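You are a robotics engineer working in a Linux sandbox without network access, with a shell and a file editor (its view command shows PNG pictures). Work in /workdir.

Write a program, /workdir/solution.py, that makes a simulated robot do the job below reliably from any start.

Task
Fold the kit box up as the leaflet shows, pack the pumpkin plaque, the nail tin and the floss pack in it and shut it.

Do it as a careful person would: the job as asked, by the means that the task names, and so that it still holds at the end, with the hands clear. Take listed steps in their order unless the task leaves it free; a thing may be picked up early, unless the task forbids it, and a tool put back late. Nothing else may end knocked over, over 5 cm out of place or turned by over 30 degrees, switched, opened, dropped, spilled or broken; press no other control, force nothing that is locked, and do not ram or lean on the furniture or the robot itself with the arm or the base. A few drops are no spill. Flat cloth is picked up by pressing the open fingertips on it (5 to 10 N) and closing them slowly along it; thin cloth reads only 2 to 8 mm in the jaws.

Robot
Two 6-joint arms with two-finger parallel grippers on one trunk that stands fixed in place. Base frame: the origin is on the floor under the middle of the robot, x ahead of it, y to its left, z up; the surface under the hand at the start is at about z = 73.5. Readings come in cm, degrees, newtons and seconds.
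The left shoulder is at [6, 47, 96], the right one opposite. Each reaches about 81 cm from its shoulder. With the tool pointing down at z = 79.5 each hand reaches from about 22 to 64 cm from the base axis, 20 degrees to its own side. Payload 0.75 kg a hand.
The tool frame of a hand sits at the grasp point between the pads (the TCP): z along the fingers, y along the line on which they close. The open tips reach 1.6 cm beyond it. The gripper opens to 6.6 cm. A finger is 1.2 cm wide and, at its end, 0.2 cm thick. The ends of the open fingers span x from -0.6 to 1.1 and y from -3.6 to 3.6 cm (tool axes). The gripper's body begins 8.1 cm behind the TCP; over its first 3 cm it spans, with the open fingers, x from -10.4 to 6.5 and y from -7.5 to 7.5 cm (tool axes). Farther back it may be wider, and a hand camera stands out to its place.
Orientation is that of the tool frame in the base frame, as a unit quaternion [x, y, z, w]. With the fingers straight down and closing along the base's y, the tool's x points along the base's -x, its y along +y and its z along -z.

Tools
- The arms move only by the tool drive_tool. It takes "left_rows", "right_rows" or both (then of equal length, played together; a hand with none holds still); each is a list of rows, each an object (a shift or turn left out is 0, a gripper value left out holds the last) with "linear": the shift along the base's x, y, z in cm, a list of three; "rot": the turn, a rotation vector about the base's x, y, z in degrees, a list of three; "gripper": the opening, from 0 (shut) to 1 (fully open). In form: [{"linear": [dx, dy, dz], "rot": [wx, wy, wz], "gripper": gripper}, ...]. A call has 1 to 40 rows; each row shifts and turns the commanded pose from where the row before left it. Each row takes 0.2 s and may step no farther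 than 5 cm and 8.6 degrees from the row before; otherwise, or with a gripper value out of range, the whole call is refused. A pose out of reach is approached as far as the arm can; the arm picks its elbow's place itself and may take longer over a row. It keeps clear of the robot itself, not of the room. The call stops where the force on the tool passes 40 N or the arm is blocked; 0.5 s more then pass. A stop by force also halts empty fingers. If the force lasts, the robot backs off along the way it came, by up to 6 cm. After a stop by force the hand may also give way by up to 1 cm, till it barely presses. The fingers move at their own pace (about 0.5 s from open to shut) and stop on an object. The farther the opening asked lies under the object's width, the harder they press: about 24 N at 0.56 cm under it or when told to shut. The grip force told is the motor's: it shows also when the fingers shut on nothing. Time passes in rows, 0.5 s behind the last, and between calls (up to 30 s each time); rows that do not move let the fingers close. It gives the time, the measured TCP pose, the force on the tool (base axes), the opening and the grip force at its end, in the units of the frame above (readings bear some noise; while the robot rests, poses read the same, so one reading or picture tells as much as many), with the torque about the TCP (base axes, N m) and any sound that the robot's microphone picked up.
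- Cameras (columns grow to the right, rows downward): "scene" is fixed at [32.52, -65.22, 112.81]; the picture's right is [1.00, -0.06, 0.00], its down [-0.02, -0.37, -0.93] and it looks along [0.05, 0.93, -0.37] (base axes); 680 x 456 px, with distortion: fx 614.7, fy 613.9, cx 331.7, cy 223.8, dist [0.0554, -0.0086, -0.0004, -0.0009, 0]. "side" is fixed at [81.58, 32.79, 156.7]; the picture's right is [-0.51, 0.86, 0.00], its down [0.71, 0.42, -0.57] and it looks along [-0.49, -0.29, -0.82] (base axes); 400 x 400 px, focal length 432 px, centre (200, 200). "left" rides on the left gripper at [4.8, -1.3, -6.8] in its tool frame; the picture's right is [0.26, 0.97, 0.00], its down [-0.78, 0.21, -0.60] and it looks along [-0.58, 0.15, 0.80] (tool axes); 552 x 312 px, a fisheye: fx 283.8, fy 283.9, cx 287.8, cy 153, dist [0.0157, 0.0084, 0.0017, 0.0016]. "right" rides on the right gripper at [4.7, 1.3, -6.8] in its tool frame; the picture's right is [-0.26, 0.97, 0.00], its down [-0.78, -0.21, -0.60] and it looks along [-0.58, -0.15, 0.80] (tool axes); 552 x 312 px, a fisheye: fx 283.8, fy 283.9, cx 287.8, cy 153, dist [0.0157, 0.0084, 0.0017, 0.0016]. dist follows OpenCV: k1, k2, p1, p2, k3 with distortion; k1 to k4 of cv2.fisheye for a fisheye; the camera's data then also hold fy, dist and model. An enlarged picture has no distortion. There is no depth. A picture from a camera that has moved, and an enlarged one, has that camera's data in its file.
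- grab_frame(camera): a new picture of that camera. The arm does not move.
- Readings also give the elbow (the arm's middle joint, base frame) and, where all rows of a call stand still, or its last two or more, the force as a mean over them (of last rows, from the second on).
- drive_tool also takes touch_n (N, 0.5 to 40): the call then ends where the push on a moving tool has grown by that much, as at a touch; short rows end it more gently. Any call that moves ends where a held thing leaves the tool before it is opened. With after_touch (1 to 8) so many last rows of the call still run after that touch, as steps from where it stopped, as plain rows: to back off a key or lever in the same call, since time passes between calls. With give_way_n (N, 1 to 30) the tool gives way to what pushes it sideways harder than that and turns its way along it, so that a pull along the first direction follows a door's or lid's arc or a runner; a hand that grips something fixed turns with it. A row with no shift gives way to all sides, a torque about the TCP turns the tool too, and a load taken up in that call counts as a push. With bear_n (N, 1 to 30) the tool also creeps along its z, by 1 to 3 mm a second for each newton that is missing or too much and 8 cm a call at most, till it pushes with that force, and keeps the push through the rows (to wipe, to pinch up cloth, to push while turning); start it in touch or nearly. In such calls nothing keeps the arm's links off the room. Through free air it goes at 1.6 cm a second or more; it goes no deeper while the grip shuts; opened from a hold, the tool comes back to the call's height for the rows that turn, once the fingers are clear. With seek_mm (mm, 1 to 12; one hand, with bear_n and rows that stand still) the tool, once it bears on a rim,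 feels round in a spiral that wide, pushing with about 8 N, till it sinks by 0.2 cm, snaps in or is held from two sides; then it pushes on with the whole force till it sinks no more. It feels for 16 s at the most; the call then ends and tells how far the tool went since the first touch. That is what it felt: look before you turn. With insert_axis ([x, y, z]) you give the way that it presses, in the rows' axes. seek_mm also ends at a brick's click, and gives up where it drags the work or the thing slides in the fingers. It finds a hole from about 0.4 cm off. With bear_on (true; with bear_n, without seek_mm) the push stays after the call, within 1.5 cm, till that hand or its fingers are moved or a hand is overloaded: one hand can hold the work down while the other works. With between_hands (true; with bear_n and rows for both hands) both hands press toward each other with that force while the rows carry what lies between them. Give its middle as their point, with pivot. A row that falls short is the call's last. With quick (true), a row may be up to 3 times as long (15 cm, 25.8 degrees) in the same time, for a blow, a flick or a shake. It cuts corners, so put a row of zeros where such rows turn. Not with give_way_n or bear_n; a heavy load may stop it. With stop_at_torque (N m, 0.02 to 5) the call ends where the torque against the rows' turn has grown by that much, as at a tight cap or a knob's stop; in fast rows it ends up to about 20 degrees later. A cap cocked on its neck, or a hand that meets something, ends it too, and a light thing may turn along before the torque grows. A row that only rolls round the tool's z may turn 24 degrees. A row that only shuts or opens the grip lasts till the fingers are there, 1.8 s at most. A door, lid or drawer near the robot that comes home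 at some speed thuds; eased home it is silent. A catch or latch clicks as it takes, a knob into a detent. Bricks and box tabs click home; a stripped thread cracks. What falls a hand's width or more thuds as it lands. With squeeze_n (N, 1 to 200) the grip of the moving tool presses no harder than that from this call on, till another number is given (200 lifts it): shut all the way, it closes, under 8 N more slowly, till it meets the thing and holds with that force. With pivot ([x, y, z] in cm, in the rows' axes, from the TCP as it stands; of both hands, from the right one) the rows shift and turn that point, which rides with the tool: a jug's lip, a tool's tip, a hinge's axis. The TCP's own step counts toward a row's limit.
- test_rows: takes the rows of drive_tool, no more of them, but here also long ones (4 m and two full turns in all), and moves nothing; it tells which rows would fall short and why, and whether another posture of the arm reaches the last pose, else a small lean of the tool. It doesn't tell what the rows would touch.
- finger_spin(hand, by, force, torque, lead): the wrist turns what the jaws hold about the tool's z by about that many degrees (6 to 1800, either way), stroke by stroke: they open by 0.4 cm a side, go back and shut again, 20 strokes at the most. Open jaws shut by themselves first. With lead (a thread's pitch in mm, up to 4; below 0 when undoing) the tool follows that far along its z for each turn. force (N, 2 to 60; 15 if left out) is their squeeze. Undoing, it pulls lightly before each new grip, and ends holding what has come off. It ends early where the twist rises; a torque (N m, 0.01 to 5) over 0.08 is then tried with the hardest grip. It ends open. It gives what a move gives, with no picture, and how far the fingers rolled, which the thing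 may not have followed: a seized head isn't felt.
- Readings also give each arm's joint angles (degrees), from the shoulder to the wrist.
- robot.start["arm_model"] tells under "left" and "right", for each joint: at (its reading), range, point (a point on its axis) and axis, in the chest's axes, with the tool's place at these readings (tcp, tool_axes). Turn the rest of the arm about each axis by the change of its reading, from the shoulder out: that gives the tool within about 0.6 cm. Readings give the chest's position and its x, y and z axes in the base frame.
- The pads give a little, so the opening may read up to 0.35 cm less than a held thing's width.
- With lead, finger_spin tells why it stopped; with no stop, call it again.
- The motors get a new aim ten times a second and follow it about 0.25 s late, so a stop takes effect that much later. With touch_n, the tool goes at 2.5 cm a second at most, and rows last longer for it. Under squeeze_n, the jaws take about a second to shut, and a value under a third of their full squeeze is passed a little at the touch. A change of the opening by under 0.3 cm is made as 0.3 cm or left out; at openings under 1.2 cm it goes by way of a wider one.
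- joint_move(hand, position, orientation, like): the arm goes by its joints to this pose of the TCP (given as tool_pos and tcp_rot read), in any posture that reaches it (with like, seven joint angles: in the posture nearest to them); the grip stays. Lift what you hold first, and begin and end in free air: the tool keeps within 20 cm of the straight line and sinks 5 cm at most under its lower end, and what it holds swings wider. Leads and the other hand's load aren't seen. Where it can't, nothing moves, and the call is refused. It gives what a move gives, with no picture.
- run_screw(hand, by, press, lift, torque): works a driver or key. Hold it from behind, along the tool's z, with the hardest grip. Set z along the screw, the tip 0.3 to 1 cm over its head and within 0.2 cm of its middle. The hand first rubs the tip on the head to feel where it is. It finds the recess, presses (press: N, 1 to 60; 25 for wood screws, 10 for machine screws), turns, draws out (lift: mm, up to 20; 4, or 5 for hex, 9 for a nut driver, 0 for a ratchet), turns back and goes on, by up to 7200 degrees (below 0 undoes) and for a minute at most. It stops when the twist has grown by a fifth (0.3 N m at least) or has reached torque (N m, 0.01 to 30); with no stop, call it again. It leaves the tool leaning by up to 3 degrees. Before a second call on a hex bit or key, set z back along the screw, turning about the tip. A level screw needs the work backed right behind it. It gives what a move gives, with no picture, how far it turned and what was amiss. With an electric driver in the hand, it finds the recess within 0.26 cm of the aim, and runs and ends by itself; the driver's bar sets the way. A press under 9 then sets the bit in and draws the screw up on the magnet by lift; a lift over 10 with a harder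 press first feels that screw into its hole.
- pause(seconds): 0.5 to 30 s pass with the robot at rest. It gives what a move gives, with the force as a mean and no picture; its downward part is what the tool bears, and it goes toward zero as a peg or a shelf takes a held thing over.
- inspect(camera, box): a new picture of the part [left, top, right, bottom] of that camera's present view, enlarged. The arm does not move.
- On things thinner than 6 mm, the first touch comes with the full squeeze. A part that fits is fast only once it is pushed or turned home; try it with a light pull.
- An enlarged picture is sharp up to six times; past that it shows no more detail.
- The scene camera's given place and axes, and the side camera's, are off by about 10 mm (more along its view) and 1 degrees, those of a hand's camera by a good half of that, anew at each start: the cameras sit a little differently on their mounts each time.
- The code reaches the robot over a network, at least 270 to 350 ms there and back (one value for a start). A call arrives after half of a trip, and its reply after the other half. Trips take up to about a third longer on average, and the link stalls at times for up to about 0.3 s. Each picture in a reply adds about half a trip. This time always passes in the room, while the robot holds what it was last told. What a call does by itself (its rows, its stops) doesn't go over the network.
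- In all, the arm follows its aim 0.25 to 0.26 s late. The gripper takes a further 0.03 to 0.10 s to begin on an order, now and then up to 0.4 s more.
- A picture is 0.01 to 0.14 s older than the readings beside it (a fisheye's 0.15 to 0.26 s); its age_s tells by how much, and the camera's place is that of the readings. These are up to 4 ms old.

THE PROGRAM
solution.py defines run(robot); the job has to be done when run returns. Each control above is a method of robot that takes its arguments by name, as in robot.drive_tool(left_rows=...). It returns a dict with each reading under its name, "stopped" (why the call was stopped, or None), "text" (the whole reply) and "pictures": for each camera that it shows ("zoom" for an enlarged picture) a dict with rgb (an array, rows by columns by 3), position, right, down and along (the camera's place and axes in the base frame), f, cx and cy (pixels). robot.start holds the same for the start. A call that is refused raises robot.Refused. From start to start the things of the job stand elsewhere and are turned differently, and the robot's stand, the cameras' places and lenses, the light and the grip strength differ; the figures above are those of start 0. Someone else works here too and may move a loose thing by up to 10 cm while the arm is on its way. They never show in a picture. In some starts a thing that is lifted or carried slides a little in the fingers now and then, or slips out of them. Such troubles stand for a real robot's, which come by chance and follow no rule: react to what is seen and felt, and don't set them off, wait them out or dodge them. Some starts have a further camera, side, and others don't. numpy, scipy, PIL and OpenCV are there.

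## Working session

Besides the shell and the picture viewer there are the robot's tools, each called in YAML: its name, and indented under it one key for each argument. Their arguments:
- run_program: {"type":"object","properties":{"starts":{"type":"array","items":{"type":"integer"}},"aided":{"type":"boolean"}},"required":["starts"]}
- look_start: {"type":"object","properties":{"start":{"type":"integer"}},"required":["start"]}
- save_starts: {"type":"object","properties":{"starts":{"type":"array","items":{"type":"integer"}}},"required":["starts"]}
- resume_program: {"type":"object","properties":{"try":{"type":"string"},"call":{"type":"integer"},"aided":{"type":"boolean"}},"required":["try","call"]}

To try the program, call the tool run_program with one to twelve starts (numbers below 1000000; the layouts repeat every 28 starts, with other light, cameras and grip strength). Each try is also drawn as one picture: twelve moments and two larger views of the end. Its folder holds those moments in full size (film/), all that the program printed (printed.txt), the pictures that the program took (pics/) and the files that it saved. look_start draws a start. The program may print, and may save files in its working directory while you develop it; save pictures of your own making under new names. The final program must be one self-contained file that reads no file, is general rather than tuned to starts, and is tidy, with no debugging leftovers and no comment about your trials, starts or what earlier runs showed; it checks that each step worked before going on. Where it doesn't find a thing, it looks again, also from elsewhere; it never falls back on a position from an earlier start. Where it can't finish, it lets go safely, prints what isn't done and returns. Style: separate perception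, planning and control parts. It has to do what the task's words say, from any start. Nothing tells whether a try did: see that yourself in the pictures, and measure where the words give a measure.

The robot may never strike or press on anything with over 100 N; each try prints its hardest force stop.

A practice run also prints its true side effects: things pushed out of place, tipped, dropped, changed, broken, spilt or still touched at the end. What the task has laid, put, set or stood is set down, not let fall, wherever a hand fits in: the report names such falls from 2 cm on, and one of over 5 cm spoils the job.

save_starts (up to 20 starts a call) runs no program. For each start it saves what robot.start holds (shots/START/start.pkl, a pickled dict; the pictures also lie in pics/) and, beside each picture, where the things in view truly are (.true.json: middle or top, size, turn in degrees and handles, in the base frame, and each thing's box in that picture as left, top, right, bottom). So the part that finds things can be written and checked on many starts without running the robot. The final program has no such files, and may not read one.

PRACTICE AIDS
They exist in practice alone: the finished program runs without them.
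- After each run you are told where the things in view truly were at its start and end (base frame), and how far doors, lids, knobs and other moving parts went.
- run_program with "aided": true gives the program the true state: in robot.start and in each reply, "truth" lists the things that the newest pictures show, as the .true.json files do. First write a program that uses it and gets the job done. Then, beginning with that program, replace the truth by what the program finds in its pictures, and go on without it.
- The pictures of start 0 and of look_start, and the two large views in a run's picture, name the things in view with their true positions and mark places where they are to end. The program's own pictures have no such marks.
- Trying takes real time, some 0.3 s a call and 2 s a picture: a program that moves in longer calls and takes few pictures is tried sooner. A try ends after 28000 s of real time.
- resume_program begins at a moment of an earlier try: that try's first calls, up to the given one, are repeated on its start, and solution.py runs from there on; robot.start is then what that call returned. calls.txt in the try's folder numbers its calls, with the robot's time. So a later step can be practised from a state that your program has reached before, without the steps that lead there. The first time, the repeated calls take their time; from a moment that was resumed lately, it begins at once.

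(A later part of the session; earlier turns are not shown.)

View /workdir/pics/m.png

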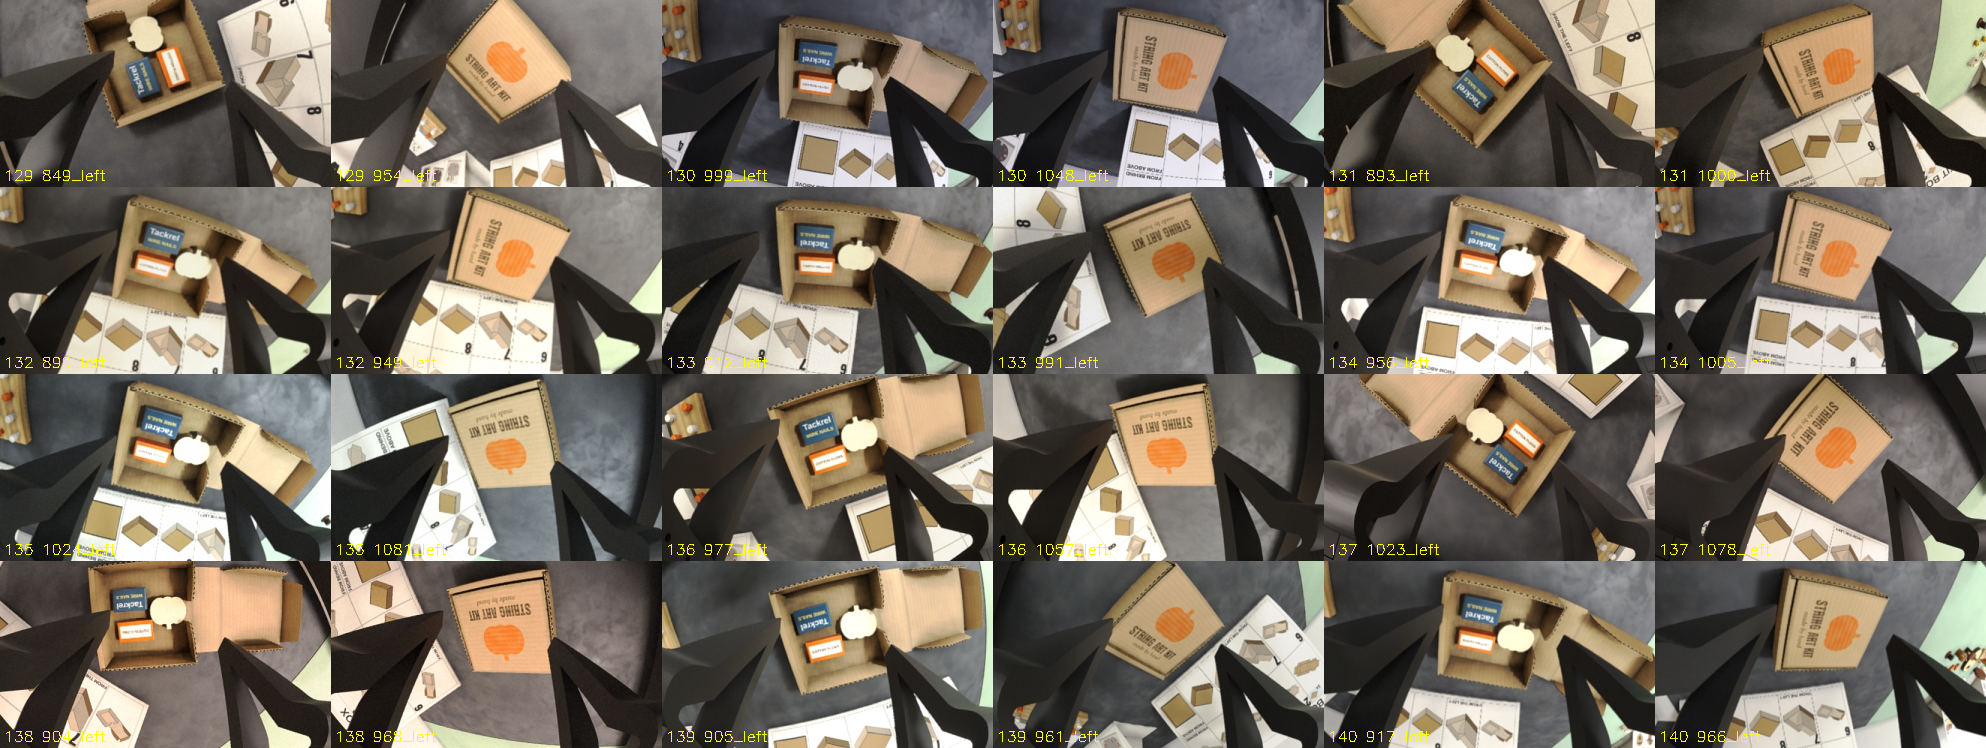

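View /workdir/runs/103_start137/film.png

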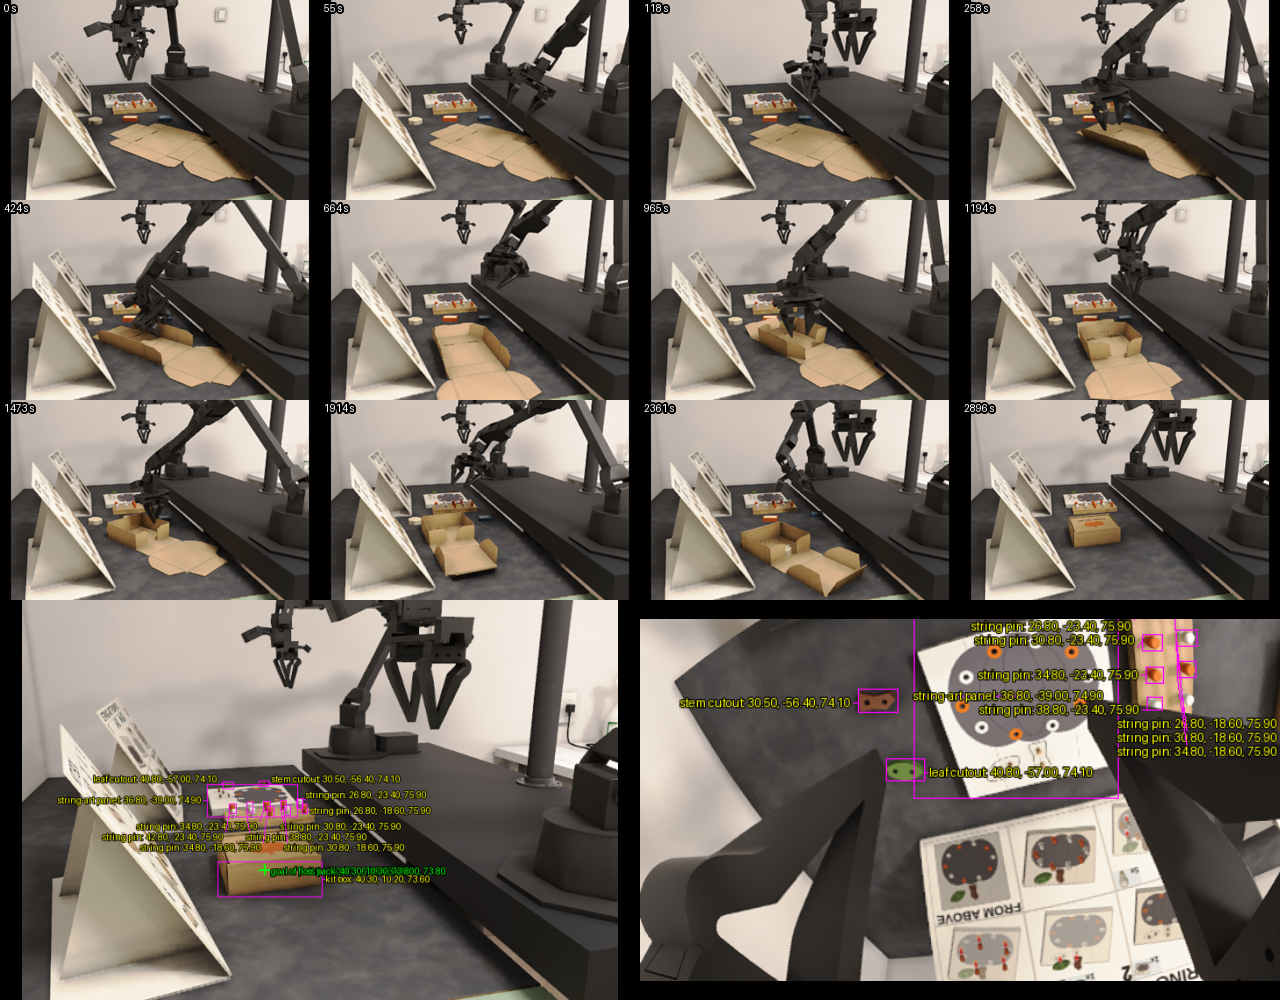

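```bash
cd /workdir && md5sum solution.py runs/101_start105/solution.py runs/102_start121/solution.py runs/103_start140/solution.py; grep -n "^import\|^from" solution.py; echo ---; grep -nE "open\(|imread|imwrite|pickle|np\.(load|save)|truth|TODO|DEBUG|debug|sleep" solution.py; echo ---; grep -n "print(" solution.py; tail -12 solution.py; python3 -m py_compile solution.py && echo compiles
```

```text
35c13988f164589d3e0213c6d3fc23de  solution.py
35c13988f164589d3e0213c6d3fc23de  runs/101_start105/solution.py
35c13988f164589d3e0213c6d3fc23de  runs/102_start121/solution.py
35c13988f164589d3e0213c6d3fc23de  runs/103_start140/solution.py
6:import contextlib
7:import copy
8:import itertools
9:import re
10:from collections import namedtuple
12:import cv2
13:import numpy as np
14:from numpy.linalg import inv, norm
15:from scipy import ndimage
16:from scipy.spatial import KDTree
17:from scipy.spatial.transform import Rotation
---
---
2306:        print(f'Stopped: {trouble}. Not done: {", ".join(job.left_undone())}.')


def run(robot):
    job = Job(robot)
    try:
        job.set_up()
        job.work()
    except (Trouble, ValueError) as trouble:
        job.crew.withdraw()
        print(f'Stopped: {trouble}. Not done: {", ".join(job.left_undone())}.')
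    for side in SIGN:
        job.attempt(job.crew.park, side)
compiles
```

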